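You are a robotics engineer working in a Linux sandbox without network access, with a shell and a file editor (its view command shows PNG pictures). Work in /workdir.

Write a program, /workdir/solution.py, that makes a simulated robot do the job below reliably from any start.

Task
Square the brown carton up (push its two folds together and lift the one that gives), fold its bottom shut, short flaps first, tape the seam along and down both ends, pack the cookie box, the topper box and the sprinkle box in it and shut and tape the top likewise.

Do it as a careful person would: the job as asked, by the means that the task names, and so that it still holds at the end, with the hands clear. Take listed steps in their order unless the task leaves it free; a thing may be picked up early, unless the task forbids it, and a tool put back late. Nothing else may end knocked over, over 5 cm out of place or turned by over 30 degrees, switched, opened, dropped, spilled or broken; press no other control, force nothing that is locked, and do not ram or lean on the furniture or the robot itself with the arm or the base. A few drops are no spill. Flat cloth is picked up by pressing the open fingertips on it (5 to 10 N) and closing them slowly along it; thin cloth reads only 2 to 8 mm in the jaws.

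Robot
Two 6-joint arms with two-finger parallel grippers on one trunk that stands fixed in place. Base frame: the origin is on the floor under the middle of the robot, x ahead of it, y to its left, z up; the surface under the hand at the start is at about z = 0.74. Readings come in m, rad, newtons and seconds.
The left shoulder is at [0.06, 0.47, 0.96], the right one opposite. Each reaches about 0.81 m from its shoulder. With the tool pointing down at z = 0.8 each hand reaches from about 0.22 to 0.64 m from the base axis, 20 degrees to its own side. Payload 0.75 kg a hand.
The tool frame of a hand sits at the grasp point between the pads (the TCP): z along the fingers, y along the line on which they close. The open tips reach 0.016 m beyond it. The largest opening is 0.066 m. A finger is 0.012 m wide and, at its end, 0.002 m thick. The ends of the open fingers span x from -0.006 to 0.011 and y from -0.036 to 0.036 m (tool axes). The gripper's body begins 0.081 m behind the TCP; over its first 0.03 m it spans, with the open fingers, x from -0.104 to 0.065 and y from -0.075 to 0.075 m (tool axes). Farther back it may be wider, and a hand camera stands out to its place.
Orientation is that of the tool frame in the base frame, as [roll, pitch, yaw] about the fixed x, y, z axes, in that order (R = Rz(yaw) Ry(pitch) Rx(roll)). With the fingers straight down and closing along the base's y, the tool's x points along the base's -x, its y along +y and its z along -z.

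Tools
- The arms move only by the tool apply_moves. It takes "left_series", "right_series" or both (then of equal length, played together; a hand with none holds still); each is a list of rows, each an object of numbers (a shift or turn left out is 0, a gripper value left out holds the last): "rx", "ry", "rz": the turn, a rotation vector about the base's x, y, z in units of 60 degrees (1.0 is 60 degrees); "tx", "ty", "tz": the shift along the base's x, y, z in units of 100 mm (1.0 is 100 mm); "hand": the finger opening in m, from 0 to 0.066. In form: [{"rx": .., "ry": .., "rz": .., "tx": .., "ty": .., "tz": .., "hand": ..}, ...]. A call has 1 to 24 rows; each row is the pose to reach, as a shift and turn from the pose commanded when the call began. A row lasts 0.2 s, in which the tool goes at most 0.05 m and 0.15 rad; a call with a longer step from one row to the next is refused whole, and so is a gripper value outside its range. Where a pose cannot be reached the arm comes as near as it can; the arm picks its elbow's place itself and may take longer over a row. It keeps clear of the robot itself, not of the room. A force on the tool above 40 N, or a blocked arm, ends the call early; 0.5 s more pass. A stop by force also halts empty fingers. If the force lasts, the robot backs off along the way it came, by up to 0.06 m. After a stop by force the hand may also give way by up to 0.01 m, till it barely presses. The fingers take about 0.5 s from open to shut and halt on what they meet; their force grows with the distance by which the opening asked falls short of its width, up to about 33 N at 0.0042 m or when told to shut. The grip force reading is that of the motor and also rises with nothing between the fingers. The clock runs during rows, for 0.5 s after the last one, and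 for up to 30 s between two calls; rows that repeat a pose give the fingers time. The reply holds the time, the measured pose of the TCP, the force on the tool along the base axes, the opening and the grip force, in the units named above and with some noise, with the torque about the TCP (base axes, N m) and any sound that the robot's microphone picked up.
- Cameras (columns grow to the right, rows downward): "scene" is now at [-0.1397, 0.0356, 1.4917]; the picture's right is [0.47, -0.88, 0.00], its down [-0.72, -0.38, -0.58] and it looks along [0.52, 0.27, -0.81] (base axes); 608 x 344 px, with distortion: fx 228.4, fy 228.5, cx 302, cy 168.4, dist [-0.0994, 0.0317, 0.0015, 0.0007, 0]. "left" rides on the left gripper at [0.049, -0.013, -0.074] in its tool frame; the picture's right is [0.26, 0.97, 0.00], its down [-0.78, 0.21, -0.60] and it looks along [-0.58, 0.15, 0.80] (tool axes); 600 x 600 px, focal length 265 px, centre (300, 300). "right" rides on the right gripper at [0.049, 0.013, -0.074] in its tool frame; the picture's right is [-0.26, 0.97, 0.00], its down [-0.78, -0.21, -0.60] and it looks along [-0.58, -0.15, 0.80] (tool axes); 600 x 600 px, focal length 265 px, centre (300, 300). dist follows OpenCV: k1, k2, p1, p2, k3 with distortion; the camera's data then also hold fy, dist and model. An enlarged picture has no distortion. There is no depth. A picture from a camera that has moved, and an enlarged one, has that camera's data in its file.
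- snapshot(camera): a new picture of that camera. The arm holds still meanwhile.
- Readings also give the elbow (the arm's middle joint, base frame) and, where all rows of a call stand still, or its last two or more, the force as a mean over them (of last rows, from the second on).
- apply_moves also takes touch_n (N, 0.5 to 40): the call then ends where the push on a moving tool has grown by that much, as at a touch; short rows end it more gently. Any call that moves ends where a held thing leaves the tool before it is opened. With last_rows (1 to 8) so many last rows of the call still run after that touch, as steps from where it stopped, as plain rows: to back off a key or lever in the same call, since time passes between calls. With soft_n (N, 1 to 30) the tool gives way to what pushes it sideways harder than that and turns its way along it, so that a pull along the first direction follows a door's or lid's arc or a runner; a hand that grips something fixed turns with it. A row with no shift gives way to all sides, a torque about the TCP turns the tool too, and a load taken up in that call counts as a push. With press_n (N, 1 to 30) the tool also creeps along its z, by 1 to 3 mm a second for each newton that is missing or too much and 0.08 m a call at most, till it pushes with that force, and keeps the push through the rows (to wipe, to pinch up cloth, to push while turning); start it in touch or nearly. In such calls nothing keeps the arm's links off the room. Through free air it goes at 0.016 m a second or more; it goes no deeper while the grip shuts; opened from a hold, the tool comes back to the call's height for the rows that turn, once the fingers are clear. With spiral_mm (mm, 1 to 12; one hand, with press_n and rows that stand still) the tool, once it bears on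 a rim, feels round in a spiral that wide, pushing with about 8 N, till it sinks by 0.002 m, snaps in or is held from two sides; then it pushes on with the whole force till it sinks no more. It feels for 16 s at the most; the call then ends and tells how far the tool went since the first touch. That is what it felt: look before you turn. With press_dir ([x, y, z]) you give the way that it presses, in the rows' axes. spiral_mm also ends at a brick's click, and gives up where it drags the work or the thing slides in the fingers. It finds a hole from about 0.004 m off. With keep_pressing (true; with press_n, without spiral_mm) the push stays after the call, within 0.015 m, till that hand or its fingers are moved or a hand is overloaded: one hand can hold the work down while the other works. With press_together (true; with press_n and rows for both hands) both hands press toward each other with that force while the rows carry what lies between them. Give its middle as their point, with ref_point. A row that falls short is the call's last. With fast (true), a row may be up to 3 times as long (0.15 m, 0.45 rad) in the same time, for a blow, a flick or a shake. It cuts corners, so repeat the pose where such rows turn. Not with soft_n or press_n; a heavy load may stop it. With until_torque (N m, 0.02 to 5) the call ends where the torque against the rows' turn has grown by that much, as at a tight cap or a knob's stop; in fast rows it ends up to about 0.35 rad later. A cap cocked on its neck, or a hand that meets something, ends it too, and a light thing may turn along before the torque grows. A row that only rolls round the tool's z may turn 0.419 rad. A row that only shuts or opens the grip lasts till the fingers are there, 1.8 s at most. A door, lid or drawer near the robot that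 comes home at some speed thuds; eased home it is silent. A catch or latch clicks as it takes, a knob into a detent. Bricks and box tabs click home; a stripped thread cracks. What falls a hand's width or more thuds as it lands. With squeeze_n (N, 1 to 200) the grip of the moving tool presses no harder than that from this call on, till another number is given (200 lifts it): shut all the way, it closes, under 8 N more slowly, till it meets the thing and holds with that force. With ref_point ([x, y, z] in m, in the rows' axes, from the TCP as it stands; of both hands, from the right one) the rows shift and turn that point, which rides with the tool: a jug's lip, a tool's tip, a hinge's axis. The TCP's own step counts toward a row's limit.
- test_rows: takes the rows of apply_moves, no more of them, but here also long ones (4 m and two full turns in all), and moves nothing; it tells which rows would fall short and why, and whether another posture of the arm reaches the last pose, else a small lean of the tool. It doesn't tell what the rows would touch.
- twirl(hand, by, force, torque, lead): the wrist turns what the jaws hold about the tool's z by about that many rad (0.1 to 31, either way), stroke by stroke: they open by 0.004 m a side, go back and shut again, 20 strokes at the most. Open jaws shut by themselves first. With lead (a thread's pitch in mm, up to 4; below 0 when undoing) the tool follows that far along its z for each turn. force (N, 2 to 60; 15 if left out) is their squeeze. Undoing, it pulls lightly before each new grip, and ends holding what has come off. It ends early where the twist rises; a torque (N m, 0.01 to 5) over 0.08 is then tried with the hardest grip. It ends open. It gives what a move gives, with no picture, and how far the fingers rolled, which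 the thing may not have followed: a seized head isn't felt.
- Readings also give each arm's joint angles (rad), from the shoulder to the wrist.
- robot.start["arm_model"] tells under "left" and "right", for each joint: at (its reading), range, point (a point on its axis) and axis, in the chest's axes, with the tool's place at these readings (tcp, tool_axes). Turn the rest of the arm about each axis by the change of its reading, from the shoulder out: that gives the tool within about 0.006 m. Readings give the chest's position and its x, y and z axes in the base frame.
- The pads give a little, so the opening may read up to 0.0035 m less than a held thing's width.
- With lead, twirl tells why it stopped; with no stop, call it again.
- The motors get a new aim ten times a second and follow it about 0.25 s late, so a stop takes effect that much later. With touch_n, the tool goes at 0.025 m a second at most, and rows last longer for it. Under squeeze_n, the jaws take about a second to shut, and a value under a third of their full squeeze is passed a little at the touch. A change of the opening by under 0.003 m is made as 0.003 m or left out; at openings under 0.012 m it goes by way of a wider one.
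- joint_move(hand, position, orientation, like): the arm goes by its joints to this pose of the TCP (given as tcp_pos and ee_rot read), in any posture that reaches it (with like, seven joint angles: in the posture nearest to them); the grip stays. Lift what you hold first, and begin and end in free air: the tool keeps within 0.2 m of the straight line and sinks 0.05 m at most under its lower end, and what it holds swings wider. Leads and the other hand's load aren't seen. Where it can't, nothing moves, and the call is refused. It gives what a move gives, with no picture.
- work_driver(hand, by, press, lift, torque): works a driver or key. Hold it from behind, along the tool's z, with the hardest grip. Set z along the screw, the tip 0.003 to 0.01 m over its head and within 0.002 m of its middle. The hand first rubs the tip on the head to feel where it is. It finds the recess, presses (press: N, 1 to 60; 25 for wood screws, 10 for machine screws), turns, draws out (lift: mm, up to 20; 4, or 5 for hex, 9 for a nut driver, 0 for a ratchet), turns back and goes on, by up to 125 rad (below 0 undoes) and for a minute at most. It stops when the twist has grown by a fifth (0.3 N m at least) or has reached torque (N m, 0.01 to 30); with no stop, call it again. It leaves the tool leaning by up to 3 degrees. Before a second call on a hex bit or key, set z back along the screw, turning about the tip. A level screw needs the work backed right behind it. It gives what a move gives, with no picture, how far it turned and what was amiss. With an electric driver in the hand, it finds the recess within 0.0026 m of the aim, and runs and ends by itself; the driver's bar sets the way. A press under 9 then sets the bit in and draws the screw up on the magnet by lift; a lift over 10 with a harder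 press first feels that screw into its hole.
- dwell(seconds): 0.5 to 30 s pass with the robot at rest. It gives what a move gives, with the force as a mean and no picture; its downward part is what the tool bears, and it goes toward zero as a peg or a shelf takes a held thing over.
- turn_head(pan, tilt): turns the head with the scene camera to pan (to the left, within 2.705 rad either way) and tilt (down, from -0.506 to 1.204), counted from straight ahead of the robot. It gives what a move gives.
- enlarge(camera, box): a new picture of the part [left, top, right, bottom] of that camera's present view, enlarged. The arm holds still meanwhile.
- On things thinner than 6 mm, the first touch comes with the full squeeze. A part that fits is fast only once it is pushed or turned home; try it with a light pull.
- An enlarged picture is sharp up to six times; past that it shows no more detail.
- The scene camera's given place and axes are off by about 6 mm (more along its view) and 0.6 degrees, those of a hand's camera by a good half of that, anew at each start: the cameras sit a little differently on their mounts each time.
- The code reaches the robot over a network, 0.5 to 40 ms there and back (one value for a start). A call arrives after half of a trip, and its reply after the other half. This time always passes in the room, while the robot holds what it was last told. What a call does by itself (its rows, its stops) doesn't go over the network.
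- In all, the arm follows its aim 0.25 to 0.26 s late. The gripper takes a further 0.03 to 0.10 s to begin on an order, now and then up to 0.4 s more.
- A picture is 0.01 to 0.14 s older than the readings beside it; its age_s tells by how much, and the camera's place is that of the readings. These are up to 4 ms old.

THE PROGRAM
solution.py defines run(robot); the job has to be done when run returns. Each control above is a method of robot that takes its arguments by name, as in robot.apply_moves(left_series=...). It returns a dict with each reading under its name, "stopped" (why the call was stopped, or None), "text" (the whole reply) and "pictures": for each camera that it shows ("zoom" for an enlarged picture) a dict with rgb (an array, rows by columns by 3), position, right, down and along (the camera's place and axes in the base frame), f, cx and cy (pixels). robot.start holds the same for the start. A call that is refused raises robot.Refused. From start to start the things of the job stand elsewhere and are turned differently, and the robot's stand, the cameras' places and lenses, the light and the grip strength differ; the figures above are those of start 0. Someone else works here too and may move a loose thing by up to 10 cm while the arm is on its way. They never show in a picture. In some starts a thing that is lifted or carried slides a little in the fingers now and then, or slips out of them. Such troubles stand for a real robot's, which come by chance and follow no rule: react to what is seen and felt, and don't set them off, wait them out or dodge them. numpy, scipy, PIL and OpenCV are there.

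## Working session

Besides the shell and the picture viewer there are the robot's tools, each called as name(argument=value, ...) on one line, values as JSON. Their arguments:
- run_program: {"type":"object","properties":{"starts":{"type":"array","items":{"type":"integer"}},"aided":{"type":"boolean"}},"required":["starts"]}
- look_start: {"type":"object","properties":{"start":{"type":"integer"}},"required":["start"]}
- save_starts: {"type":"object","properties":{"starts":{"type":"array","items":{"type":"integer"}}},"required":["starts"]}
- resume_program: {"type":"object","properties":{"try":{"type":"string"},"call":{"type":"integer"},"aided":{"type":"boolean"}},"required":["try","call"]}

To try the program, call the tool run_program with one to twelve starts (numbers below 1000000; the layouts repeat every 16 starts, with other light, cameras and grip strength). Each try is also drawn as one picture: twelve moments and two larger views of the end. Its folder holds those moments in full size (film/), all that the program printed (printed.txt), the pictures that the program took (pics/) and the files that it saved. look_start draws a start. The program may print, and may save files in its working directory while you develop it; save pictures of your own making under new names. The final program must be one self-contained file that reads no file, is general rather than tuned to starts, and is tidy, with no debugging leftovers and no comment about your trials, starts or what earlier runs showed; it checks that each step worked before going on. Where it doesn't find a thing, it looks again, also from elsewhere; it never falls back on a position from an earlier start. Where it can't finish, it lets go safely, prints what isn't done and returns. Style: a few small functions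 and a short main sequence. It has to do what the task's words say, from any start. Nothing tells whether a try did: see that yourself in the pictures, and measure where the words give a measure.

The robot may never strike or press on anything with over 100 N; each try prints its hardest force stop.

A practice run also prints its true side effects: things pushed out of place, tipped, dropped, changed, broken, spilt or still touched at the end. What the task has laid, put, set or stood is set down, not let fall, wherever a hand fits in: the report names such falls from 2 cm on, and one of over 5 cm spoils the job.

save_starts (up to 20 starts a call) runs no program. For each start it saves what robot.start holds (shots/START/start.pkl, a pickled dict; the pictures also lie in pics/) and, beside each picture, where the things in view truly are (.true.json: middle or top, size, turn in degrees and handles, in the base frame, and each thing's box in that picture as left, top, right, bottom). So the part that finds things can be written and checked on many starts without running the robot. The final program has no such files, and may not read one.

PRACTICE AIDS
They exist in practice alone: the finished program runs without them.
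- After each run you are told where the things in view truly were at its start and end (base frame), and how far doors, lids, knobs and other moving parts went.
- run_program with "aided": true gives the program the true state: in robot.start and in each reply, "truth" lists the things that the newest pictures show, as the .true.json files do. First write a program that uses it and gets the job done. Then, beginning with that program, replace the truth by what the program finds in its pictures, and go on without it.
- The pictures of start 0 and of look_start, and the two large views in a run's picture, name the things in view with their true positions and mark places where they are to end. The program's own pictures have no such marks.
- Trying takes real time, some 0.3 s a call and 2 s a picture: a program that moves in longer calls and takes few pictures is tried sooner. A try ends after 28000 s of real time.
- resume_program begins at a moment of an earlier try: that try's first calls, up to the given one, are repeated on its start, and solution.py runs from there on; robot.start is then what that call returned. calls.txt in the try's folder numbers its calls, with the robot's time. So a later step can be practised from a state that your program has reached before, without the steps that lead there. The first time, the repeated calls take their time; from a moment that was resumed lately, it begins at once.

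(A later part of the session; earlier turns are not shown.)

```bash
cd /workdir; cat src/b_things.py src/c_see.py
```

```text
# ---------------------------------------------------------------- the things

# The carton's frame has its origin in the middle of the walls and x along the seam, away from the robot.
HALF_LENGTH, HALF_WIDTH, FLAP = 0.1115, 0.0765, 0.076
END, LID = 0.1133, 0.05                         # outer face of an end wall, and of the shut flaps
SHORT_HINGE, LONG_HINGE = 0.0445, 0.048
ON_BOTTOM, ON_FLAPS, ON_SIDE, ON_END = TABLE + vec(LID, 0.124, 0.0785, END)
FLAT_HALF = vec(0.124, 0.185)                   # flat: x towards the top flaps, the folds at either end of y
FLAT_TOP = 0.0115
BOXES = {'cookie box': vec(0.115, 0.056, 0.038), 'topper box': vec(0.095, 0.05, 0.034),
         'sprinkle box': vec(0.075, 0.046, 0.036)}

# The gun's frame, as it lies on its side: x from the handle to the nose.
GUN_OUTLINE = ((-0.033, 0), (0.125, 0.065)), ((0.12, -0.035), (0.04, 0.035))      # two rectangles: middle, half sizes
GUN_HEIGHT, HANDLE_END = 0.029, vec(-0.125, -0.017, 0)
ON_ITS_SIDE, UPSIDE_DOWN, ON_ITS_EDGE = range(3)
ROLLER, ROLLER_RADIUS = vec(0.1415, -0.0505, 0), 0.012
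ROLL, ROLL_RADIUS = vec(0.033, 0.009, 0), 0.0535
GUN_GRIP = Way(vec(-0.04, -0.017, -0.009), DOWN @ rot(Z, 180))
GUN_WEIGHT, GUN_MIDDLE = 2.8, vec(0.04, -0.005, 0)


# ---------------------------------------------------------------- pictures

# Tints as the logarithms of red and of blue over green, against the white of the table.
WHITE, CARD, TAPE, RED, BLUE, GREEN, DARK = range(7)
TINTS = np.array([(0, 0), (0.2, -0.3), (0.42, -0.75), (0.85, -0.1), (-0.3, 0.45), (-0.42, -0.55)], np.float32)
BOX_COLOURS = dict(zip(BOXES, (RED, BLUE, GREEN)))
BROWN = (CARD, TAPE)


class Camera:
    """The camera of a picture, whose mount is off by a turn and a shift."""

    def __init__(self, picture, mount):
        axes = np.array([picture[key] for key in ('right', 'down', 'along')])
        self.axes, self.position = turn(mount[:3]) @ axes, picture['position'] + mount[3:] @ axes
        self.focus, self.middle = vec(picture['f'], picture.get('fy', picture['f'])), vec(picture['cx'], picture['cy']) - 0.5
        self.picture, self.size = picture, vec(*picture['rgb'].shape[1::-1])

    def pixels(self, points):
        local = (np.reshape(points, (-1, 3)) - self.position) @ self.axes.T
        flat = local[:, :2] / np.maximum(local[:, 2:], 0.01)
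        if 'dist' in self.picture:
            flat = cv2.projectPoints(np.insert(flat, 2, 1, 1), 0 * Z, 0 * Z, np.eye(3), vec(*self.picture['dist']))[0][:, 0]
        return flat * self.focus + self.middle

    def shows(self, point):
        return np.all(np.abs(self.pixels(point) / self.size - 0.5) < 0.5)

    def per_metre(self, point):
        return self.focus[0] / ((point - self.position) @ self.axes[2])


class View(Camera):
    """A picture with its pixels sorted by colour."""

    def __init__(self, picture, mount):
        super().__init__(picture, mount)
        rgb = cv2.GaussianBlur(picture['rgb'].astype(np.float32), (0, 0), 0.6)
        logs, unclipped = np.log(rgb + 3), rgb.max(-1) < 250
        logs -= np.median(logs[unclipped & (rgb[..., 2] >= np.percentile(rgb[unclipped, 2], 85))], 0)
        self.light, self.tint = logs[..., 1], logs[..., ::2] - logs[..., 1:2]
        self.colour = np.argmin(np.square(self.tint[:, :, None] - TINTS).sum(-1), -1)
        self.colour[(self.colour == WHITE) & (self.light < -0.85)] = DARK
        self.colour[rgb[..., 1] > 240] = WHITE
        slope = np.linalg.norm(np.gradient(cv2.GaussianBlur(np.log(rgb + 15), (0, 0), 0.8), axis=(0, 1)), axis=(0, 3))
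        self.edges = (np.tanh(slope / 0.08) - 0.3) * (cv2.erode(np.uint8(self.colour == DARK), np.ones((3, 3))) == 0)

    def sample(self, image, points):
        """The image's values at a grid of points."""
        where = self.pixels(points).reshape(*points.shape[:2], 2).astype(np.float32)
        return cv2.remap(image.astype(np.float32), where, None, cv2.INTER_LINEAR)

    def paint(self, parts):
        """Draw convex parts (corners, colours) over one another, each with its number."""
        canvas = np.zeros(self.colour.shape, np.uint8)
        for number, (corners, _) in enumerate(parts, 1):
            hull = cv2.convexHull((np.clip(self.pixels(corners), -2000, 2000) * 16).round().astype(np.int32))
            cv2.fillConvexPoly(canvas, hull, number, shift=4)
        return canvas

    def hide(self, parts):
        self.colour[cv2.dilate(self.paint(parts), np.ones((9, 9))) > 0] = DARK

    def fit(self, model, guesses, steps, hiding=(DARK,), edges=0, held_back=0):
        """The values for which the model's parts best cover their colours, and how well they do, from 0 to 1.

        `edges` weighs how well their outlines lie on edges, `held_back` how near the values stay to the first guess.
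        """
        votes = np.array([np.select([np.isin(self.colour, colours), np.isin(self.colour, hiding)], [1, 0], -1) * bool(colours)
                          for _, colours in [(None, ()), *model(*guesses[0])]], np.int8)

        def cover(canvas, window=np.s_[:, :]):
            return np.take_along_axis(votes[:, window[0], window[1]], canvas[window][None], 0)[0]

        def score(values):
            canvas = self.paint(model(*values))
            left, top, width, height = cv2.boundingRect(canvas)
            window = np.s_[max(0, top - 1):top + height + 1, max(0, left - 1):left + width + 1]
            total = cover(canvas, window).sum() - np.sum(np.square(np.subtract(values, guesses[0]) / steps) * held_back)
            if edges:
                total += edges * self.edges[window][cv2.morphologyEx(canvas[window], cv2.MORPH_GRADIENT, np.ones((3, 3))) > 0].sum()
            return total

        rough = max((climb(score, guess, steps, (2, 1, 0.5)) for guess in guesses), key=score)
        best = climb(score, rough, steps, (1, 0.5, 0.25, 0.12, 0.06))
        canvas = self.paint(model(*best))
        inside = cover(canvas)[votes.any((1, 2))[canvas]]
        rim = votes[1][(cv2.dilate(canvas, np.ones((11, 11))) > 0) & (cv2.dilate(canvas, np.ones((5, 5))) == 0)]
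        return best, (inside > 0).sum() / max(1, (inside != 0).sum(), 0.4 * len(inside)) - (rim > 0).sum() / max(1, len(rim))


def climb(score, start, steps, scales):
    """Pattern search along each value, and along mixtures of them."""
    values, top = np.array(start, float), score(start)
    mixtures = np.random.default_rng(0).normal(0, 0.7, (len(scales), 2 * len(steps), len(steps)))
    for scale, mixture in zip(scales, mixtures):
        for _ in range(12):
            before = top
            for move in np.vstack([np.eye(len(steps)), mixture]) * steps * scale:
                for other in (values + move, values - move):
                    if (value := score(other)) > top:
                        values, top = other, value
                        break
            if top == before:
                break
    return values


def grid(xs, ys, z):
    return np.stack(np.broadcast_arrays(xs[:, None], ys, z), -1)


def block(low, high):
    return np.array([(x, y, z) for x in (low[0], high[0]) for y in (low[1], high[1]) for z in (low[2], high[2])], float)


def drum(middle, size, low, high):
    return np.array([vec(*middle[:2], z) + size * vec(cos(a), sin(a), 0) for a in range(0, 360, 20) for z in (low, high)])


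def placed(parts, centre, R):
    return [(centre + corners @ R.T, colours) for corners, colours in parts]


def standing(parts, height):
    """The model of a thing that stands with its origin at a height, by x, y and its turn."""
    return lambda x, y, yaw: placed(parts, vec(x, y, height), rot(Z, yaw))


# ---------------------------------------------------------------- what the things look like

def box_parts(name):
    half = BOXES[name] / 2
    label = half * (0.88, 0.82, 1)
    return [(block(-half, half), (BOX_COLOURS[name],)), (block(label * (-1, -1, 1), label), ())]


FLAT_PARTS = [(block((*-FLAT_HALF, 0), (*FLAT_HALF, FLAT_TOP - 0.002)), BROWN)]
HANDLE_PART = block((-0.153, -0.028, -0.02), (-0.028, -0.006, 0.02)), (RED,)
PLATE = np.array([(-0.044, -0.036, 0.028), (-0.044, 0.022, 0.028), (0.066, 0.028, 0.028), (0.148, -0.04, 0.028), (0.144, -0.051, 0.028)])
STRAND = np.array([(*end, z) for end in ((0.08, 0.035), (0.131, -0.0565)) for z in (-0.025, 0.025)])
HELD_GUN_PARTS = [HANDLE_PART, (STRAND, (TAPE,)), (drum(ROLLER, ROLLER_RADIUS, -0.025, 0.025), (TAPE,)),
                  (drum(ROLLER, ROLLER_RADIUS, 0.025, 0.025), (DARK, CARD)), (drum(ROLL, ROLL_RADIUS, -0.025, 0.025), (TAPE,)),
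                  (drum(ROLL, ROLL_RADIUS, 0.025, 0.025), (CARD, WHITE)), (drum(ROLL, 0.038, 0.025, 0.025), (RED,))]


def gun_parts(lie):
    """The gun as seen from above. Upside down, a plate hides most of the roll; on its edge, the red hub does not show."""
    parts = [(drum(ROLL, ROLL_RADIUS, -0.025, 0.025), (TAPE,)), HANDLE_PART, (drum(ROLL, ROLL_RADIUS, 0.025, 0.025), (TAPE,)),
             (drum(ROLL, 0.038, 0.025, 0.025) * (lie != ON_ITS_EDGE), (RED,)), (PLATE * (lie == UPSIDE_DOWN), ())]
    return placed(parts, 0.017 * Z * (lie == ON_ITS_EDGE), (np.eye(3), np.diag([1, -1, 1]), rot(Y, -6.7) @ rot(X, 90))[lie])


def carton_parts(low, high, skew, flaps=()):
    """The walls from one height to another, out of square by an angle, and flaps (outward, angle) on them."""
    shear = np.array([[1, sin(skew), 0], [0, cos(skew), 0], [0, 0, 1]])
    parts = [block((-END, -HALF_WIDTH - 0.002, low), (END, HALF_WIDTH + 0.002, high))]
    for out, angle in flaps:
        half = HALF_WIDTH - 0.004 if out[0] else HALF_LENGTH - 0.002
        parts.append(np.array([on_flap(Spot(0 * Z, 0), out, angle, rho, off, along) for rho in (0, FLAP)
                               for off in (-0.002, 0.002) for along in (-half, half)]))
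    return [(corners @ shear.T, BROWN) for corners in parts]


# For each thing: its parts by the way it lies, the height of its origin, the colours that give it away, its size, what may hide it.
LOOKS = {'gun': (list(map(gun_parts, range(3))), TABLE + GUN_HEIGHT, (TAPE,), 0.1, (DARK, CARD)),
         'flat': ([FLAT_PARTS], TABLE, (CARD,), 0.17, (DARK,)),
         **{name: ([box_parts(name)], TABLE + size[2] / 2, (BOX_COLOURS[name],), 0.07, (DARK, *BROWN)) for name, size in BOXES.items()}}
TIPS = LONG_HINGE + FLAP
# For each state: the height of the carton's middle, how it is tipped over, and its parts by skew and by flap angles.
SHAPES = {
    'tube': (None, rot(X, 90), lambda skew, *_: carton_parts(-TIPS, TIPS, skew)),
    'open': (ON_FLAPS, np.eye(3), lambda skew, *_: carton_parts(-TIPS, TIPS, skew)),
    'tucked': (ON_FLAPS, np.eye(3), lambda skew, a, b: carton_parts(-TIPS, LONG_HINGE, skew, ((Y, a), (-Y, b)))),
    'bottom shut': (ON_FLAPS, np.eye(3), lambda skew, *_: carton_parts(-TIPS, LID, skew)),
    'on end': (ON_END, rot(Y, -90), lambda *_: carton_parts(-LID, TIPS, 0)),
    'upright': (ON_BOTTOM, np.eye(3), lambda _, a, b: carton_parts(-LID, LONG_HINGE, 0, ((Y, a), (-Y, b), (X, 0), (-X, 0)))),
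    'half shut': (ON_BOTTOM, np.eye(3), lambda _, a, b: carton_parts(-LID, LONG_HINGE, 0, ((Y, a), (-Y, b)))),
    'top shut': (ON_BOTTOM, np.eye(3), lambda *_: carton_parts(-LID, LID, 0)),
}


def carton_model(state):
    height, tipped, parts = SHAPES[state]

    def model(x, y, yaw, skew, a, b):
        z = height or TABLE + 0.002 + HALF_WIDTH * cos(skew)
        return placed(parts(skew, a, b), vec(x, y, z), rot(Z, yaw) @ tipped)

    return model


# ---------------------------------------------------------------- looking

TABLE_MIDDLE, HEAD = vec(0.46, 0.06, TABLE), dict(pan=0.1, tilt=0.95)


def turn_head(b, **aim):
    b.call('turn_head', **aim)
    b.scene = b.call('snapshot', camera='scene')['pictures']['scene']


def scene_view(b, centre, half):
    """An enlarged picture round a point, which shows `half` above and below it."""
    camera = Camera(b.scene, b.mount['scene'])
    middle, reach = camera.pixels(centre)[0], half * camera.per_metre(centre) * camera.size / camera.size[1]
    box = [*np.maximum(0, middle - reach), *np.minimum(camera.size, middle + reach)]
    return View(b.call('enlarge', camera='scene', box=list(map(int, box)))['pictures']['zoom'], b.mount['scene'])


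def hand_view(b, hand):
    picture, read, true = b.call('snapshot', camera=hand)['pictures'][hand], b.arm[hand].as_read(), b.arm[hand].pose()
    R = true.R @ read.R.T
    return View({**picture, 'position': true.p + R @ (picture['position'] - read.p),
                 **{key: R @ picture[key] for key in ('right', 'down', 'along')}}, b.mount[hand])


def views(b, centre, half):
    """One look after another: close round a point, at the whole table, from the hands, with the head turned."""
    yield scene_view(b, centre, half)
    yield scene_view(b, TABLE_MIDDLE, 0.33)
    for hand in sorted(SIDE, key=lambda hand: radius(hand, centre)):
        yield hand_view(b, hand)
    for pan in (0.6, -0.4):
        turn_head(b, **{**HEAD, 'pan': pan})
        view = scene_view(b, TABLE_MIDDLE, 0.4)
        turn_head(b, **HEAD)
        yield view


def likely_places(b, view, colours, size, height):
    """The three places on the work table where the colours fill a square of this size best."""
    points = grid(np.arange(0.2, 0.78, 0.004), np.arange(b.right_end, 0.6, 0.004), height)
    share = cv2.GaussianBlur(view.sample(np.isin(view.colour, colours), points), (0, 0), size / 0.012)
    for _ in range(3):
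        place = points.reshape(-1, 3)[np.argmax(share)]
        share[np.linalg.norm(points - place, axis=-1) < size] = 0
        yield place


def match(b, view, name):
    """Where a box, the gun or the flat carton is in this view, or None."""
    lies, height, colours, size, hiding = LOOKS[name]
    if name in BOXES and (gun := b.at.get('gun')):
        view.hide(placed(gun_parts(gun.lie), gun.c, gun.R))
    if name == 'gun' and (carton := b.at.get('carton')):
        view.hide(placed(carton_parts(-LID, LID, 0), carton.c, carton.R))

    def model(x, y, yaw, lie):
        return standing(lies[round(lie)], height)(x, y, yaw)

    known = b.at.get(name)
    kinds = range(len(lies) if known else 1)
    nearby = [(*known.c[:2], known.yaw + yaw, lie) for yaw in (0, -30, 30) for lie in kinds] if known else []
    anywhere = ((*place[:2], yaw, lie) for place in likely_places(b, view, colours, size, height)
                for yaw in range(0, 360 if name == 'gun' else 180, 30) for lie in kinds)
    for guesses, good in ((nearby, 0.78), (chain(nearby, anywhere), 0.72 if len(kinds) > 1 else 0.62)):
        if guesses := list(guesses):
            (x, y, yaw, lie), quality = view.fit(model, guesses, (size / 10, size / 10, 7, 1e-9), hiding)
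            seen(b, name, (x, y, yaw, round(lie)), quality)
            spot = Spot(vec(x, y, height), wrap(yaw), round(lie))
            if quality > good and view.shows(spot.at(0.03, 0)):
                return bottom_first(view, spot) if name == 'flat' else spot


def bottom_first(view, flat):
    """Turn the flat carton's frame so that its short wall, which the slots between the flaps mark off, is on the left."""
    def darkness(y):
        along = np.concatenate([np.linspace(0.06, 0.115, 12) * side for side in (-1, 1)])
        return view.sample(view.light, flat.c + grid(along, y + np.linspace(-0.01, 0.01, 21), FLAT_TOP) @ flat.R.T).min(1).mean()

    return flat if darkness(0.035) < darkness(-0.035) else Spot(flat.c, wrap(flat.yaw + 180))


def find(b, name, first=None):
    """Look for a box, the gun or the flat carton till it is seen, and keep its place."""
    for view in chain([first] if first else [], views(b, b.at[name].c if name in b.at else TABLE_MIDDLE, LOOKS[name][3] + 0.06)):
        if spot := match(b, view, name):
            b.at[name] = spot
            return spot
    raise Trouble(f'the {name} is nowhere to be seen')


def look_at_table(b, *names):
    view = scene_view(b, TABLE_MIDDLE, 0.3)
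    for name in names:
        find(b, name, view)
    return view


def close_look(b, hand, name):
    """The place of a thing that a hand is about to take, if possible as its own camera sees it; None if it was moved."""
    known = b.at[name]
    for look in (lambda: hand_view(b, hand), lambda: scene_view(b, known.c, 0.16))[name == 'gun':]:
        spot = match(b, look(), name)
        if spot and spot.near(known, 0.018, 10):
            return spot


Sight = namedtuple('Sight', 'state spot skew flaps quality')


def fit_carton(b, view, state, places, turns):
    known = b.at['carton']
    guesses = [(*place[:2], known.yaw + yaw, 0, -b.splay, -b.splay) for place in places for yaw in turns]
    (x, y, yaw, skew, *flaps), quality = view.fit(carton_model(state), guesses, (0.01, 0.01, 4, 4, 8, 8),
                                                 (DARK, RED, BLUE, GREEN), held_back=(0, 0, 0, 5, 5, 5))
    return Sight(state, Spot(vec(x, y, SHAPES[state][0] or ON_SIDE), known.yaw + wrap(yaw - known.yaw, 180)), skew, flaps, quality)


def find_carton(b, *states):
    """Where the opened carton is, and in which of the states; its turn is taken to be near the one last known."""
    known = b.at['carton'].c
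    for view in views(b, known, 0.2):
        for places, turns in (([known], [0]), ([known, *likely_places(b, view, (CARD,), 0.15, known[2])][:3], (0, -45, 45, 90))):
            sight = max((fit_carton(b, view, state, places, turns) for state in states), key=lambda other: other.quality)
            if sight.quality > 0.93:
                break
        seen(b, 'carton', sight, sight.quality)
        if sight.quality > 0.75:
            b.at['carton'] = sight.spot
            return sight
    raise Trouble('the carton is not seen as it should be: ' + ' or '.join(states))


def seen_inside(b, hand, name):
    """Whether the camera of a hand over the open carton sees the box in it."""
    view, carton = hand_view(b, hand), b.at['carton']
    inside = carton.c + grid(np.linspace(-0.1, 0.1, 100), np.linspace(-0.07, 0.07, 70), 0) @ carton.R.T
    share = view.sample(view.colour == BOX_COLOURS[name], inside).mean()
    seen(b, 'inside', share, 0)
    return share > 0.015


def find_roller(b, point, G):
    """The true place and turn of the held gun's roller, which is at the height of the point and near it, turned about as G.

    The carton's place is brought up to date from the same picture.
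    """
    def turned(lean, twist):
        return G @ rot(Z, lean) @ rot(Y, twist)

    def model(x, y, *angles):
        return placed(HELD_GUN_PARTS, vec(x, y, point[2]) - turned(*angles) @ ROLLER, turned(*angles))

    carton, guesses = b.at['carton'], [(*point[:2] + shift, 0, 0) for shift in product((0, -0.015, 0.015), repeat=2)]
    view = scene_view(b, point + G @ (ROLL - ROLLER) * 0.8, 0.16)
    gun, quality = view.fit(model, guesses, (0.005, 0.005, 2, 3), edges=3, held_back=(0, 0, 60, 8))
    seen(b, 'roller', gun, quality)
    if quality < 0.45 or abs(gun[3]) > 25:
        raise Trouble('the gun does not sit in the hand as it should')
    view.hide(model(*gun))
    (x, y, yaw), _ = view.fit(standing(carton_parts(TABLE - carton.c[2], LID, 0), carton.c[2]), [(*carton.c[:2], carton.yaw)],
                              (0.01, 0.01, 3), held_back=(100, 100, 300))
    b.at['carton'] = Spot(vec(x, y, carton.c[2]), yaw)
    return vec(*gun[:2], point[2]), turned(*gun[2:])


def shows_tape(view, carton, lane):
    """Whether at all these points of the seam or a wall the middle is redder and glossier than the card on either side."""
    def shade(*bands):
        ys = np.concatenate([np.linspace(*band, 8) for band in bands])
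        points = carton.c + (lane[:, None] + ys[:, None] * Y) @ carton.R.T
        return np.median(view.sample(view.tint[..., 0] + 0.3 * view.light, points), 1)

    seen(0, 'tape', shade((-0.016, 0.016)) - shade((-0.06, -0.038), (0.038, 0.06)), 0)
    return np.min(shade((-0.016, 0.016)) - shade((-0.06, -0.038), (0.038, 0.06))) > 0.04


# ---------------------------------------------------------------- bringing the arms and the camera to agree

SIGHTINGS = ((0.3, 0.07, 1.04, 20, 90), (0.3, 0.07, 1.04, 70, 90), (0.46, 0.07, 0.88, 70, 90), (0.3, 0.07, 0.87, 25, 50),
             (0.46, 0.27, 0.87, 25, 50), (0.33, 0.24, 0.98, 65, 90))      # fingertip x, y, z; the hand's lean and its heading
SEEN_TIP, TIP_SHIFT = vec(0.006, 0, 0.013), vec(0, 0.0034)      # the tip in the tool's frame; as the hand's own camera sees it
ERROR_SIZES = np.concatenate([[0.007] * 3, [0.004, 0.004, 0.007], *[np.radians([0.7, 0.4, 0.4, 1.6, 1.5, 0.1])] * 2])


def tip_pixel(view, pose):
    """The dark pixel that lies farthest along the shut fingers, or None."""
    point = pose.p + pose.R @ SEEN_TIP
    (expected, behind), scale = view.pixels([point, point - 0.035 * pose.R[:, 2]]), view.per_metre(point)
    dark = (view.light < -1) & (view.colour == DARK) | (view.light + np.maximum(0, view.tint.max(-1)) < -1.7)
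    count, patches = cv2.connectedComponents(cv2.morphologyEx(np.uint8(dark), cv2.MORPH_OPEN, np.ones((3, 3))))
    pixels, numbers = np.argwhere(patches)[:, ::-1], patches[patches > 0]
    fingers = np.bincount(numbers[np.linalg.norm(pixels - behind, axis=1) < 0.025 * scale], minlength=count).argmax()
    pixels = pixels[(numbers == fingers) & (np.linalg.norm(pixels - expected, axis=1) < 0.045 * scale)]
    along = unit(expected - behind)
    if len(pixels):
        return pixels[pixels @ along > (pixels @ along).max() - 0.002 * scale].mean(0) + 0.002 * scale * along


def calibrate(b):
    """Show the fingertips to the scene camera, and work out how its mount and the arms' joints are off."""
    sightings = []
    for x, y, z, lean, towards in SIGHTINGS:
        b.both(lambda hand: [tip(vec(x, SIDE[hand] * y, z), rot(Z, SIDE[hand] * (towards - 90)) @ rot(X, -SIDE[hand] * lean) @ DOWN, 0)],
               speed=0.24, hold=1)
        view = scene_view(b, vec(x, 0, z), max(0.13, 0.6 * y + 0.04))
        for k, arm in enumerate(b.arm.values()):
            if (pixel := tip_pixel(view, arm.pose())) is not None:
                sightings.append((k, Arm(arm.hand, arm.reading), view.picture, pixel))

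    def misses(errors):
        for k, arm, picture, pixel in sightings:
            arm.offset, camera = errors[6 + 6 * k:12 + 6 * k], Camera(picture, errors[:6])
            pose = arm.pose()
            yield (camera.pixels(pose.p + pose.R @ SEEN_TIP)[0] - pixel) / camera.per_metre(pose.p)

    def solve():
        return ERROR_SIZES * least_squares(lambda u: np.concatenate([0.5 * u, *[miss / 0.002 for miss in misses(u * ERROR_SIZES)]]),
                                           0 * ERROR_SIZES, loss='soft_l1').x

    sightings = [sighting for sighting, miss in zip(sightings, misses(solve())) if np.linalg.norm(miss) < 0.005]
    errors = solve()
    seen(b, 'calibration', errors, list(misses(errors)))
    if sum(np.linalg.norm(miss) < 0.004 for miss in misses(errors)) < 9:
        raise Trouble('the fingertips are not seen where the arms are')
    b.mount['scene'], b.arm['left'].offset, b.arm['right'].offset = errors.reshape(3, 6)


def calibrate_hands(b):
    """Each hand's camera is off by as much as it sees its fingertips shifted, each wrist as it sees the flat carton turned."""
    flat = b.at['flat']
    b.both(lambda hand: [Way(vec(0.31, 0.02 + 0.12 * SIDE[hand], 1.0), DOWN, 0)], hold=1)
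    for hand, arm in b.arm.items():
        view, pose = hand_view(b, hand), arm.pose()
        (_, _, yaw), quality = view.fit(standing(FLAT_PARTS, TABLE), [(*flat.c[:2], flat.yaw)], (0.01, 0.01, 3))
        seen(b, 'roll', yaw - flat.yaw, quality)
        if (pixel := tip_pixel(view, pose)) is not None:
            shift = (view.pixels(pose.p + pose.R @ SEEN_TIP)[0] - pixel) / view.per_metre(pose.p)
            seen(b, 'tip', shift, 0)
            b.mount[hand][3:5] = (shift - TIP_SHIFT) * (np.linalg.norm(shift - TIP_SHIFT) < 0.012)
        if quality > 0.7 and abs(yaw - flat.yaw) < 10:
            arm.offset[5] -= SIDE[hand] * np.radians(yaw - flat.yaw)


def survey(b):
    """Get the arms and the cameras to agree, and find the things and the table's near edge."""
    turn_head(b, **HEAD)
    b.park()
    calibrate(b)
    b.park()
    b.right_end = -0.5
    view = look_at_table(b, 'gun')
    b.gun_home, b.right_end = b.at['gun'], b.at['gun'].c[1] - 0.11
    for name in ('flat', *BOXES):
        find(b, name, view)
    xs = np.arange(0.34, 0.15, -0.004)
    dark = view.sample(view.colour == DARK, grid(xs, np.arange(-0.25, 0.4, 0.005), TABLE)).mean(1)
    b.edge = xs[np.argmax(np.append(dark[:-1] > 0.35, True))]
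    calibrate_hands(b)
    b.park()
```

```bash
cd /workdir; cat src/d_steps.py
```

```text
# ---------------------------------------------------------------- making room

PACKING_ROOM, PICKING_REACH = vec(0.175, 0.19), 0.57      # kept free round the carton; from a shoulder to a box


def clearance(points, zones):
    """Least distance of table points from the rectangles (spot, half sizes); below 0 inside one."""
    return np.min([(np.abs((points - spot.c[:2]) @ spot.R[:2, :2]) - half).max(-1) for spot, half in zones], 0)


def gun_zones(gun):
    return [(Spot(gun.at(*middle), gun.yaw), vec(*half)) for middle, half in GUN_OUTLINE]


def obstacles(b, but):
    """Rectangles for what stands on the table and for what lies beyond its free part."""
    halves = {'flat': FLAT_HALF, 'carton': PACKING_ROOM - 0.015 if b.splay else vec(END, HALF_WIDTH),
              **{name: size[:2] / 2 + 0.008 for name, size in BOXES.items()}}
    zones = [(b.at[name], half) for name, half in halves.items() if name in b.at and name != but]
    zones += gun_zones(b.at['gun']) if but != 'gun' else []
    return zones + [(Spot(vec(b.edge - 0.99, 0, 0), 0), 1), (Spot(vec(0, 1.58, 0), 0), 1),
                    (Spot(vec(1.64, 0.115, 0), 0), vec(1, 0.23))]


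def nearer_hand(point):
    return min(SIDE, key=lambda hand: radius(hand, point))


def free_place(b, name, keep_out, reach):
    """The nearest place for a box that is out of the zones and within reach, by a clear straight way."""
    box, solid = b.at[name], obstacles(b, name)
    outline = np.array([box.at(x, y)[:2] - box.c[:2] for x in np.linspace(-0.5, 0.5, 5) * BOXES[name][0]
                        for y in vec(-0.5, 0.5) * BOXES[name][1]])
    if clearance(box.c[:2] + outline, keep_out).min() > 0 and radius(nearer_hand(box.c), box.c) < reach + 0.01:
        return box
    shifts = np.mgrid[-24:25, -24:25].reshape(2, -1).T * 0.01
    goals, ways = box.c[:2] + shifts, box.c[:2] + shifts * np.linspace(0.1, 1, 8)[:, None, None]
    squeeze = np.maximum(0, 0.012 - clearance(goals[:, None] + outline, keep_out + solid).min(-1))
    bump = np.maximum(0, -clearance(ways[:, :, None] + outline, solid).min((0, 2)))
    stretch = np.maximum(0, np.linalg.norm(goals - SHOULDER[nearer_hand(box.c)][:2], axis=1) - reach)
    by_gun = np.maximum(0, 0.045 - clearance(goals[:, None] + outline, gun_zones(b.gun_home)).min(-1))
    cost = np.linalg.norm(shifts, axis=1) + 12 * (squeeze + bump + stretch) + 3 * by_gun
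    return Spot(vec(*goals[np.argmin(cost)], box.c[2]), box.yaw)


def reaching(hand, point, least=0):
    """Tool axes that lean towards the shoulder as far as it takes to reach the point."""
    lean = np.degrees(np.arcsin(np.clip((radius(hand, point) - 0.545) / 0.216, sin(least), sin(48 if point[2] < TABLE + 0.045 else 65))))
    return outward(hand, point) @ rot(Y, -lean)


def drag(b, tracks, press):
    """Press a fingertip of each hand named on the first point of its track and draw it through the others."""
    def finger(hand, point, up, push):
        R = reaching(hand, point, 20 * (len(tracks) - 1))
        return tip(point + (up + 0.009 * np.hypot(*R[:2, 2])) * Z, R, 0, push)

    def ways(part, up=0.0, force=0.0):
        return {hand: [finger(hand, point, up, force * (0.4 * unit(track[-1] - track[0]) * (len(track[part]) > 1) - Z))
                       for point in track[part]] for hand, track in tracks.items()}

    first, last = slice(0, 1), slice(-1, None)
    b.move({hand: ways(first, 0.1)[hand] + ways(first, 0.02)[hand] for hand in tracks})
    b.move(ways(first, 0, press), speed=0.06, touching=True)
    note(b, 'pressed')
    b.move(ways(slice(None), 0, press), speed=0.08, touching=True)
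    note(b, 'drawn')
    b.move({hand: ways(last)[hand] + ways(last, 0.1)[hand] for hand in tracks})
    b.park(*tracks)


def make_room(b, names, keep_out, reach):
    """Slide boxes out of the zones, and to within reach. The finger goes deeper on one that did not follow it."""
    depth = dict.fromkeys(names, 0.001)
    for _ in range(8):
        goals = {name: free_place(b, name, keep_out, reach) for name in names}
        names_left = [name for name in names if not goals[name].near(b.at[name], 0.015, 360)]
        if not names_left:
            return
        name = names_left[0]
        start, way = b.at[name], goals[name].c - b.at[name].c
        top = start.c + Z * (BOXES[name][2] / 2 - depth[name]) - 0.003 * unit(way)
        drag(b, {nearer_hand(top): np.linspace(top, top + way, 4)}, 5)
        b.at[name] = goals[name]
        look_at_table(b, *names)
        if b.at[name].near(start, np.linalg.norm(way) / 2, 360):
            depth[name] = min(0.009, depth[name] + 0.004)


def work_place(b):
    """Where the bottom is taped: both hands reach it there, and it is clear of the gun."""
    return Spot(vec(max(0.37, b.edge + 0.095), max(0.01, b.gun_home.c[1] + 0.235), ON_FLAPS), -27)


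def packing_place(b):
    return Spot(vec(max(0.355, b.edge + 0.085), max(0.02, b.gun_home.c[1] + 0.235), ON_BOTTOM), -18)


def squaring_place(b):
    """Where the flat carton is opened: its folds face the hands, with room for the right one beside the gun."""
    return Spot(vec(0.41, max(-0.125, b.gun_home.c[1] + 0.125) + FLAT_HALF[1], TABLE), 0)


def flat_contacts(start, goal):
    """A point on the flat carton for each hand: well apart, and as near to the shoulders as can be."""
    points = [(x, y, FLAT_TOP) for x in (-0.085, -0.025, 0.025, 0.085) for y in np.linspace(-0.14, 0.14, 7)]

    def cost(pair):
        ends = [[spot.at(*point) for point in pair] for spot in (start, goal)]
        crowding = sum(max(0, 0.17 - left[1] + right[1]) for left, right in ends)
        return 5 * crowding + sum(max(0.45, *[radius(hand, end[k]) for end in ends]) ** 4
                                  for k, hand in enumerate(SIDE)) - 0.1 * np.hypot(*np.subtract(*pair)[:2])

    return dict(zip(SIDE, min(((left, right) for left in points for right in points), key=cost)))


def lay_out(b):
    """Slide the flat carton to where it is opened, and the boxes out of its way."""
    goal = squaring_place(b)
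    keep_out = [(b.at['flat'].toward(goal, share), FLAT_HALF - 0.01) for share in (0.25, 0.5, 0.75)]
    keep_out += [(goal, FLAT_HALF), (Spot(goal.at(-0.02, 0.04), 0), vec(0.055, 0.31)), (work_place(b), PACKING_ROOM),
                 (packing_place(b), PACKING_ROOM)]
    make_room(b, BOXES, keep_out, PICKING_REACH)
    for _ in range(9):
        flat = b.at['flat']
        if flat.near(goal, 0.014, 3.5):
            return
        stage = flat.toward(goal, min(1, 35 / (abs(wrap(goal.yaw - flat.yaw)) + 1e-6)))
        drag(b, {hand: [flat.toward(stage, share).at(*point) for share in np.linspace(0, 1, 4)]
                 for hand, point in flat_contacts(flat, stage).items()}, 8)
        b.at['flat'] = stage
        look_at_table(b, 'flat', *BOXES)
    raise Trouble('the flat carton does not come to lie before the hands')


# ---------------------------------------------------------------- squaring the carton up

# The left and the right fingertip above the table as they push the folds; a carton that stays flat is met otherwise next time.
TIP_HEIGHTS = np.array([(2.1, 7.4), (1.3, 8.2), (2.9, 7.4), (1.0, 6.6), (2.1, 8.8)]) / 1000


def square_up(b):
    """Push the two folds together, lift the right one, and bend it on beyond square so that it stays."""
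    flat, out, up = b.at['flat'], {hand: 0.02 for hand in SIDE}, {hand: 0.012 for hand in SIDE}

    def fold(hand, angle=0, inward=0.0, down=0.0, above=0.0):
        """The hand's way with the carton opened by an angle. From 65 degrees on the right one cups its corner."""
        if hand == 'left':
            lean, gap, shift = np.interp(angle, (35, 65), (45, 52)), 0, vec(0, 0, np.interp(angle, (35, 65), (0, 0.012)))
        else:
            lean, gap = np.interp(angle, (30, 65, 115, 135), (10, 45, 45, 52)), np.interp(angle, (65, 85), (0, 0.036))
            shift = vec(0, 0.15 * (1 - cos(angle)), max(0, 0.15 * sin(angle) - 0.004))
            shift += gap * vec(0, sin(lean) * np.tan(np.radians(90.1 - angle)) + cos(lean) / 2, -sin(lean) / 2)
        point = vec(-0.02, SIDE[hand] * (FLAT_HALF[1] + out[hand]), up[hand] + above) + shift
        return tip(flat.at(*point), leaning(flat, SIDE[hand] * Y, lean), gap, flat.R @ vec(0, -SIDE[hand] * inward, -down))

    def settle(values, axis, share=1.0):
        for hand in SIDE:
            values[hand] -= share * b.arm[hand].lag() @ (flat.R @ axis(hand))

    def play(steps, speed):
        b.both(lambda hand: [fold(hand, *step) for step in steps], speed=speed, touching=True)

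    b.both(lambda hand: [fold(hand, above=0.09), fold(hand, above=0.008)])
    while sinking := [hand for hand in SIDE if b.arm[hand].lag()[2] > -0.005 and up[hand] > -0.015]:
        up.update({hand: up[hand] - 0.005 for hand in sinking})
        play([(0,)], 0.06)
    b.both(lambda hand: [moved(b.arm[hand].want, -(b.arm[hand].lag()[2] + 0.001) * Z)], touching=True)
    for hand, height in zip(SIDE, TIP_HEIGHTS[b.tries % len(TIP_HEIGHTS)]):
        up[hand], out[hand] = b.arm[hand].fingertip()[2] - TABLE + height, 0.012
    play([(0, 0, 0, 0.003), (0,)], 0.06)
    settle(up, lambda hand: Z, -0.7)
    out.update(left=0.0, right=0.0)
    play([(0,), (0, 8), (0, 18)], 0.06)
    settle(out, lambda hand: SIDE[hand] * Y)
    note(b, 'edge', 'up %.1f %.1f out %.1f %.1f' % (up['left'] * 1000, up['right'] * 1000, out['left'] * 1000, out['right'] * 1000))
    play([(0, 18), (7, 18), (14, 12), (25, 8), (35, 8)], 0.045)
    spread = (b.arm['right'].lag() - b.arm['left'].lag()) @ flat.R[:, 1]
    note(b, 'opened 35', 'spread %.1f' % (spread * 1000))
    if not -0.014 < spread < 0.013:
        play([(20, 10), (7, 10), (0, 6)] if spread > 0 else [], 0.06)
        b.both(lambda hand: [moved(b.arm[hand].want, vec(0, 0.02 * SIDE[hand], up)) for up in (0.005, 0.16)])
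        raise Trouble('the carton did not open')
    play([(45, 5), (55, 4), (65, 4)], 0.07)
    note(b, 'opened 65')
    play([(72, 3), (79, 3), (86, 3, 2), (95, 3, 3)], 0.06)
    b.go('right', fold('right', 95, 2, 9), touching=True)
    note(b, 'opened 95')
    up['right'] -= b.arm['right'].lag()[2]
    b.go('left', moved(b.arm['left'].want, vec(0, 0.05, 0.02)), moved(b.arm['left'].want, vec(0, 0.11, 0.17)))
    note(b, 'alone')
    b.go('right', *[fold('right', angle, 1.5, down) for angle, down in ((95, 9), (105, 7), (115, 5), (125, 4), (135, 4))],
         speed=0.08, hold=20, touching=True)
    note(b, 'overbent')
    b.go('right', *[fold('right', angle) for angle in range(125, 74, -10)], speed=0.1, touching=True)
    b.go('right', moved(b.arm['right'].want, vec(0, -0.06, 0.05)))
    b.park()


def open_carton(b):
    if 'flat' in b.at:
        look_at_table(b, 'flat', *BOXES)
        lay_out(b)
        square_up(b)
        flat = b.at.pop('flat')
        b.at['carton'] = Spot(flat.at(0, FLAT_HALF[1] - HALF_LENGTH, HALF_WIDTH), flat.yaw - 90)
    if abs(find_carton(b, 'tube').skew) > 15:
        raise Trouble('the carton does not stay square')


def tip_up(b, lying, pinches, swing, goal):
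    """Pinch upright flaps of the carton, which lies with them towards the robot, and turn it till they point up.

    The swing's stops are (share of the way to the goal, height of the carton's middle, angle).
    """
    def holding(spot, pitch=0, gap=None):
        R = spot.R @ rot(Y, pitch)
        return {hand: Way(spot.c + R @ point, R @ rot(Y, -57) @ DOWN, gap) for hand, point in pinches.items()}

    def play(*stops, **how):
        b.move({hand: [stop[hand] for stop in stops] for hand in pinches}, **how)

    def swing_on():
        stops = [holding(Spot(vec(*lying.toward(goal, share).c[:2], up), lying.toward(goal, share).yaw), pitch)
                 for share, up, pitch in swing]
        nearest = np.argmax([np.trace(stop['right'].R.T @ b.arm['right'].want.R) for stop in stops])
        play(*stops[nearest:], speed=0.15, touching=True)
        note(b, 'swung')
        b.put_down = None
        play(holding(goal, 90), speed=0.05, touching=True)
        play(holding(goal, 90, 0.04), hold=1, touching=True)
        b.move({hand: [within_reach(hand, Way(way.p + vec(-0.01, 0, 0.06), rot(Y, -20) @ way.R))]
                for hand, way in holding(goal, 90).items()})

    b.move({hand: [Way(way.p + vec(-0.03, 0, 0.15), rot(Y, 20) @ way.R, OPEN), moved(way, lying.R @ vec(-0.06, 0, 0.05)),
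                   moved(way, lying.R @ vec(-0.045, 0, 0.02))] for hand, way in holding(lying, gap=OPEN).items()})
    play(holding(lying), speed=0.08)
    play(holding(lying, gap=0), hold=2, touching=True)
    note(b, 'pinched')
    if not all(0.001 < b.arm[hand].gap() < 0.008 for hand in pinches):
        raise Trouble('the flaps are not between the fingers')
    b.put_down = swing_on, *pinches
    swing_on()
    b.park(*pinches)


def tucking_place(b):
    return Spot(vec(max(0.34, b.edge + 0.07), 0, ON_FLAPS), -90)


def stand_on_flaps(b, carton):
    """Take the lying carton by its short bottom flaps and stand it on its top flaps."""
    swing = ((0.15, ON_SIDE + 0.06, 8), (0.7, ON_FLAPS + 0.05, 45), (1, ON_FLAPS + 0.03, 80), (1, ON_FLAPS + 0.012, 90))
    tip_up(b, Spot(carton.c, carton.yaw + 90), {hand: vec(-0.105, side * HALF_LENGTH, 0.022) for hand, side in SIDE.items()},
           swing, Spot(tucking_place(b).c, 0))
    b.at['carton'] = tucking_place(b)


def turn_carton(b, step, before, after):
    """Bring the carton from one way of standing to another, unless it is seen to be there already."""
    sight = find_carton(b, before, after)
    if sight.state == before:
        step(b, sight.spot)
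        if find_carton(b, before, after).state != after:
            raise Trouble('the carton did not turn over')


# ---------------------------------------------------------------- flaps

def on_flap(carton, out, angle, rho, off=0.004, along=0.0):
    """A point rho from the hinge of the upper flap on the wall that faces `out`, and `off` from its outer face.

    The flap's angle is 0 when it stands up and 90 when it is shut; `along` runs beside the hinge, as y for a
    short flap and as x for a long one.
    """
    short = abs(out[0]) > 0.5
    hinge = out * HALF_LENGTH + SHORT_HINGE * Z + along * Y if short else out * HALF_WIDTH + LONG_HINGE * Z + along * X
    return carton.at(*hinge + rho * (cos(angle) * Z - sin(angle) * out) + off * (cos(angle) * out + sin(angle) * Z))


def leaning(carton, out, degrees):
    """Tool axes that close along the carton's y, with the wrist leaning towards `out`."""
    return carton.R @ rot(np.cross(Z, out), degrees) @ DOWN


def crease_push(carton, out, angle, rho, splayed=False):
    """The force that it takes to fold a flap on, in or out, at this angle; a fresh crease resists most at 25 degrees."""
    moment = np.sign(angle) * np.interp(abs(angle), (0, 10, 20, 35, 75), (0, 0.27, 0.43, 0.43, 0.28))
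    if splayed:
        moment = np.interp(angle, (-40, 10), (0, 0.28))
    return carton.R @ (-cos(angle) * out - sin(angle) * Z) * moment / rho * (0.68 if abs(out[0]) > 0.5 else 1)


def tuck_bottom_flaps(b):
    """Bend both short flaps far into the carton, which stands crosswise, so that they spring back to level."""
    carton = bring(b, tucking_place(b), 0.03, 12, 'open').spot

    def finger(hand, angle, rho, lean, off=0.004, effort=0.0):
        out = -SIDE[hand] * X
        return tip(on_flap(carton, out, angle, rho, off), leaning(carton, out, lean) @ rot(Z, -90), 0,
                   effort * crease_push(carton, out, angle, rho))

    b.both(lambda hand: [finger(hand, 0, 0.11, 22, 0.04), finger(hand, 0, 0.055, 22, 0.025)])
    bend = [(angle, 0.055, 22) for angle in (0, 10, 20, 35, 50, 70)] + [(90, 0.048, 15), (110, 0.042, 10), (135, 0.037, 5)]
    b.both(lambda hand: [finger(hand, *step, effort=1) for step in bend] + [finger(hand, 160, 0.034, 2, effort=1.6)],
           speed=0.07, touching=True)
    b.call('dwell', seconds=8)
    note(b, 'tucked')
    b.expect_near(0.02, 'a short flap does not go down')
    b.both(lambda hand: [finger(hand, 130, 0.035, 5), finger(hand, 90, 0.045, 10, 0.02), finger(hand, 90, 0.03, 15, 0.11)],
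           touching=True)
    b.park()


def pinching(carton, out, angle=0, along=0.0, push=0 * Z):
    """The way of a hand whose fingers lie on both faces of a flap."""
    R = leaning(carton, out, -angle) @ rot(Z, -90 * out[0])
    return Way(on_flap(carton, out, angle, 0.058, 0, along), R, None, wrench(push, 0 * Z))


def pinch(b, hand, way):
    b.go(hand, within_reach(hand, moved(way, 0.02 * Z - 0.05 * way.R[:, 2], 0.045)), moved(way, -0.035 * way.R[:, 2]), way)
    b.grip(hand, 0)
    if not 0.001 < b.arm[hand].gap() < 0.008:
        raise Trouble('the flap is not between the fingers')


def unpinch(b, hand):
    b.grip(hand, 0.04)
    b.go(hand, moved(b.arm[hand].want, -0.055 * b.arm[hand].want.R[:, 2]))


def bring(b, goal, distance, degrees, *states):
    """Draw the standing carton by an upright flap till it is near the goal, and tell how it stands."""
    hand, out = ('left', -X) if 'upright' in states else ('right', -Y)
    for _ in range(4):
        sight = find_carton(b, *states)
        if sight.spot.near(goal, distance, degrees) or sight.state == 'half shut':
            return sight
        ways = [pinching(sight.spot.toward(goal, share), out) for share in np.linspace(0, 1, 5)]
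        pinch(b, hand, ways[0])
        b.go(hand, *[moved(way, 0.001 * Z) for way in ways[1:]], speed=0.12, touching=True)
        b.at['carton'] = goal
        unpinch(b, hand)
        b.park(hand)
    raise Trouble('the carton does not follow the hand')


HOLD_AT, LONG_RHO, HOLD_PUSH = -0.072, 0.048, 13      # the left hand on the long flaps: x, from the hinge, force


def on_long_flap(carton, hand, along, angle=90, rho=LONG_RHO, off=0.004, push=0 * Z):
    """The way of a hand with its fingertip on its long flap. Low down, the right one is twisted to keep its wrist bent."""
    out, twist = SIDE[hand] * Y, np.interp(angle, (0, 50), (20, 0)) * (hand == 'right' and carton.c[2] < ON_FLAPS)
    return tip(on_flap(carton, out, angle, rho, off, along), rot(Z, twist) @ leaning(carton, out, max(35, 35 - angle / 3)), 0, push)


def fold_long_flap(b, carton, hand, along, start=0):
    """Fold the hand's long flap shut from the angle at which it stands; the other hand braces the carton."""
    def folding(angle):
        rho = np.interp(angle, (35, 80), (LONG_RHO if start else 0.061, LONG_RHO))
        effort = np.interp(angle, (35, 65), (1.2 + 0.25 * b.tries, 1))
        return on_long_flap(carton, hand, along, angle, rho, push=effort * crease_push(carton, SIDE[hand] * Y, angle, rho, start < 0))

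    b.go(hand, *[on_long_flap(carton, hand, along, angle, 0.125, 0.03) for angle in (start / 2, start)],
         on_long_flap(carton, hand, along, start, LONG_RHO if start else 0.061, 0.025))
    b.braced(hand, *map(folding, (*range(start, 0, 15), 0, 10, 20, 35, 50, 65, 80)),
             on_long_flap(carton, hand, along, push=-11 * Z), speed=0.07)
    note(b, hand + ' shut')
    b.expect_near(0.018, 'a long flap does not go down', hand)


def hold_shut(b, carton):
    """The left hand presses both long flaps down, its fingers astride the seam."""
    pressing = tip(carton.at(HOLD_AT, 0, LID + 0.0015), carton.R @ rot(Y, -20) @ DOWN, 0.06, -HOLD_PUSH * Z)
    if not b.holding:
        b.go('left', *[within_reach('left', moved(pressing, carton.R @ vec(0, y, z), OPEN)) for y, z in ((0.15, 0.1), (0, 0.065))])
    b.go('left', pressing, speed=0.06, touching=True)
    b.holding = True


def release(b, carton):
    if b.holding:
        b.holding = False
        b.go('left', moved(b.arm['left'].want, 0.02 * Z), moved(b.arm['left'].want, carton.R @ vec(-0.05, 0.17, 0.07), 0.04))


def take_over(b, carton):
    """The left hand spreads its fingers from its flap over both, which frees the right hand."""
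    along = (b.arm['right'].want.p - carton.c) @ carton.R[:, 0]
    b.go('right', *[on_long_flap(carton, 'right', x, 84, push=-3 * Z) for x in (along, 0.03)],
         on_long_flap(carton, 'right', 0.03, push=-8 * Z), speed=0.08, touching=True)
    note(b, 'slid')
    point = on_flap(carton, Y, 90, LONG_RHO, 0.003, HOLD_AT)
    ways = []
    for share in (0.25, 0.5, 0.75, 1):
        R, gap = carton.R @ rot(Y, -20 * share) @ rot(X, -35 * (1 - share)) @ DOWN, 0.06 * share
        ways.append(tip(point - R[:, 1] * gap / 2, R, gap, -5 * Z))
    b.go('left', *ways, speed=0.05, touching=True)
    b.holding, b.splay, b.rips, b.bare = True, 0, 0, list(TAPING)
    hold_shut(b, carton)
    b.go('right', moved(b.arm['right'].want, carton.R @ vec(0, -0.04, 0.08)))
    b.park('right')
    note(b, 'held')


def shut_bottom(b):
    """Fold both long flaps over the short ones and hold them down."""
    carton = bring(b, work_place(b), 0.018 + 0.015 * b.tries, 5 + 4 * b.tries, 'tucked').spot
    pinch(b, 'right', pinching(carton, -Y, 0, -0.04))
    fold_long_flap(b, carton, 'left', HOLD_AT)
    unpinch(b, 'right')
    fold_long_flap(b, carton, 'right', HOLD_AT + 0.02)
    take_over(b, carton)
```

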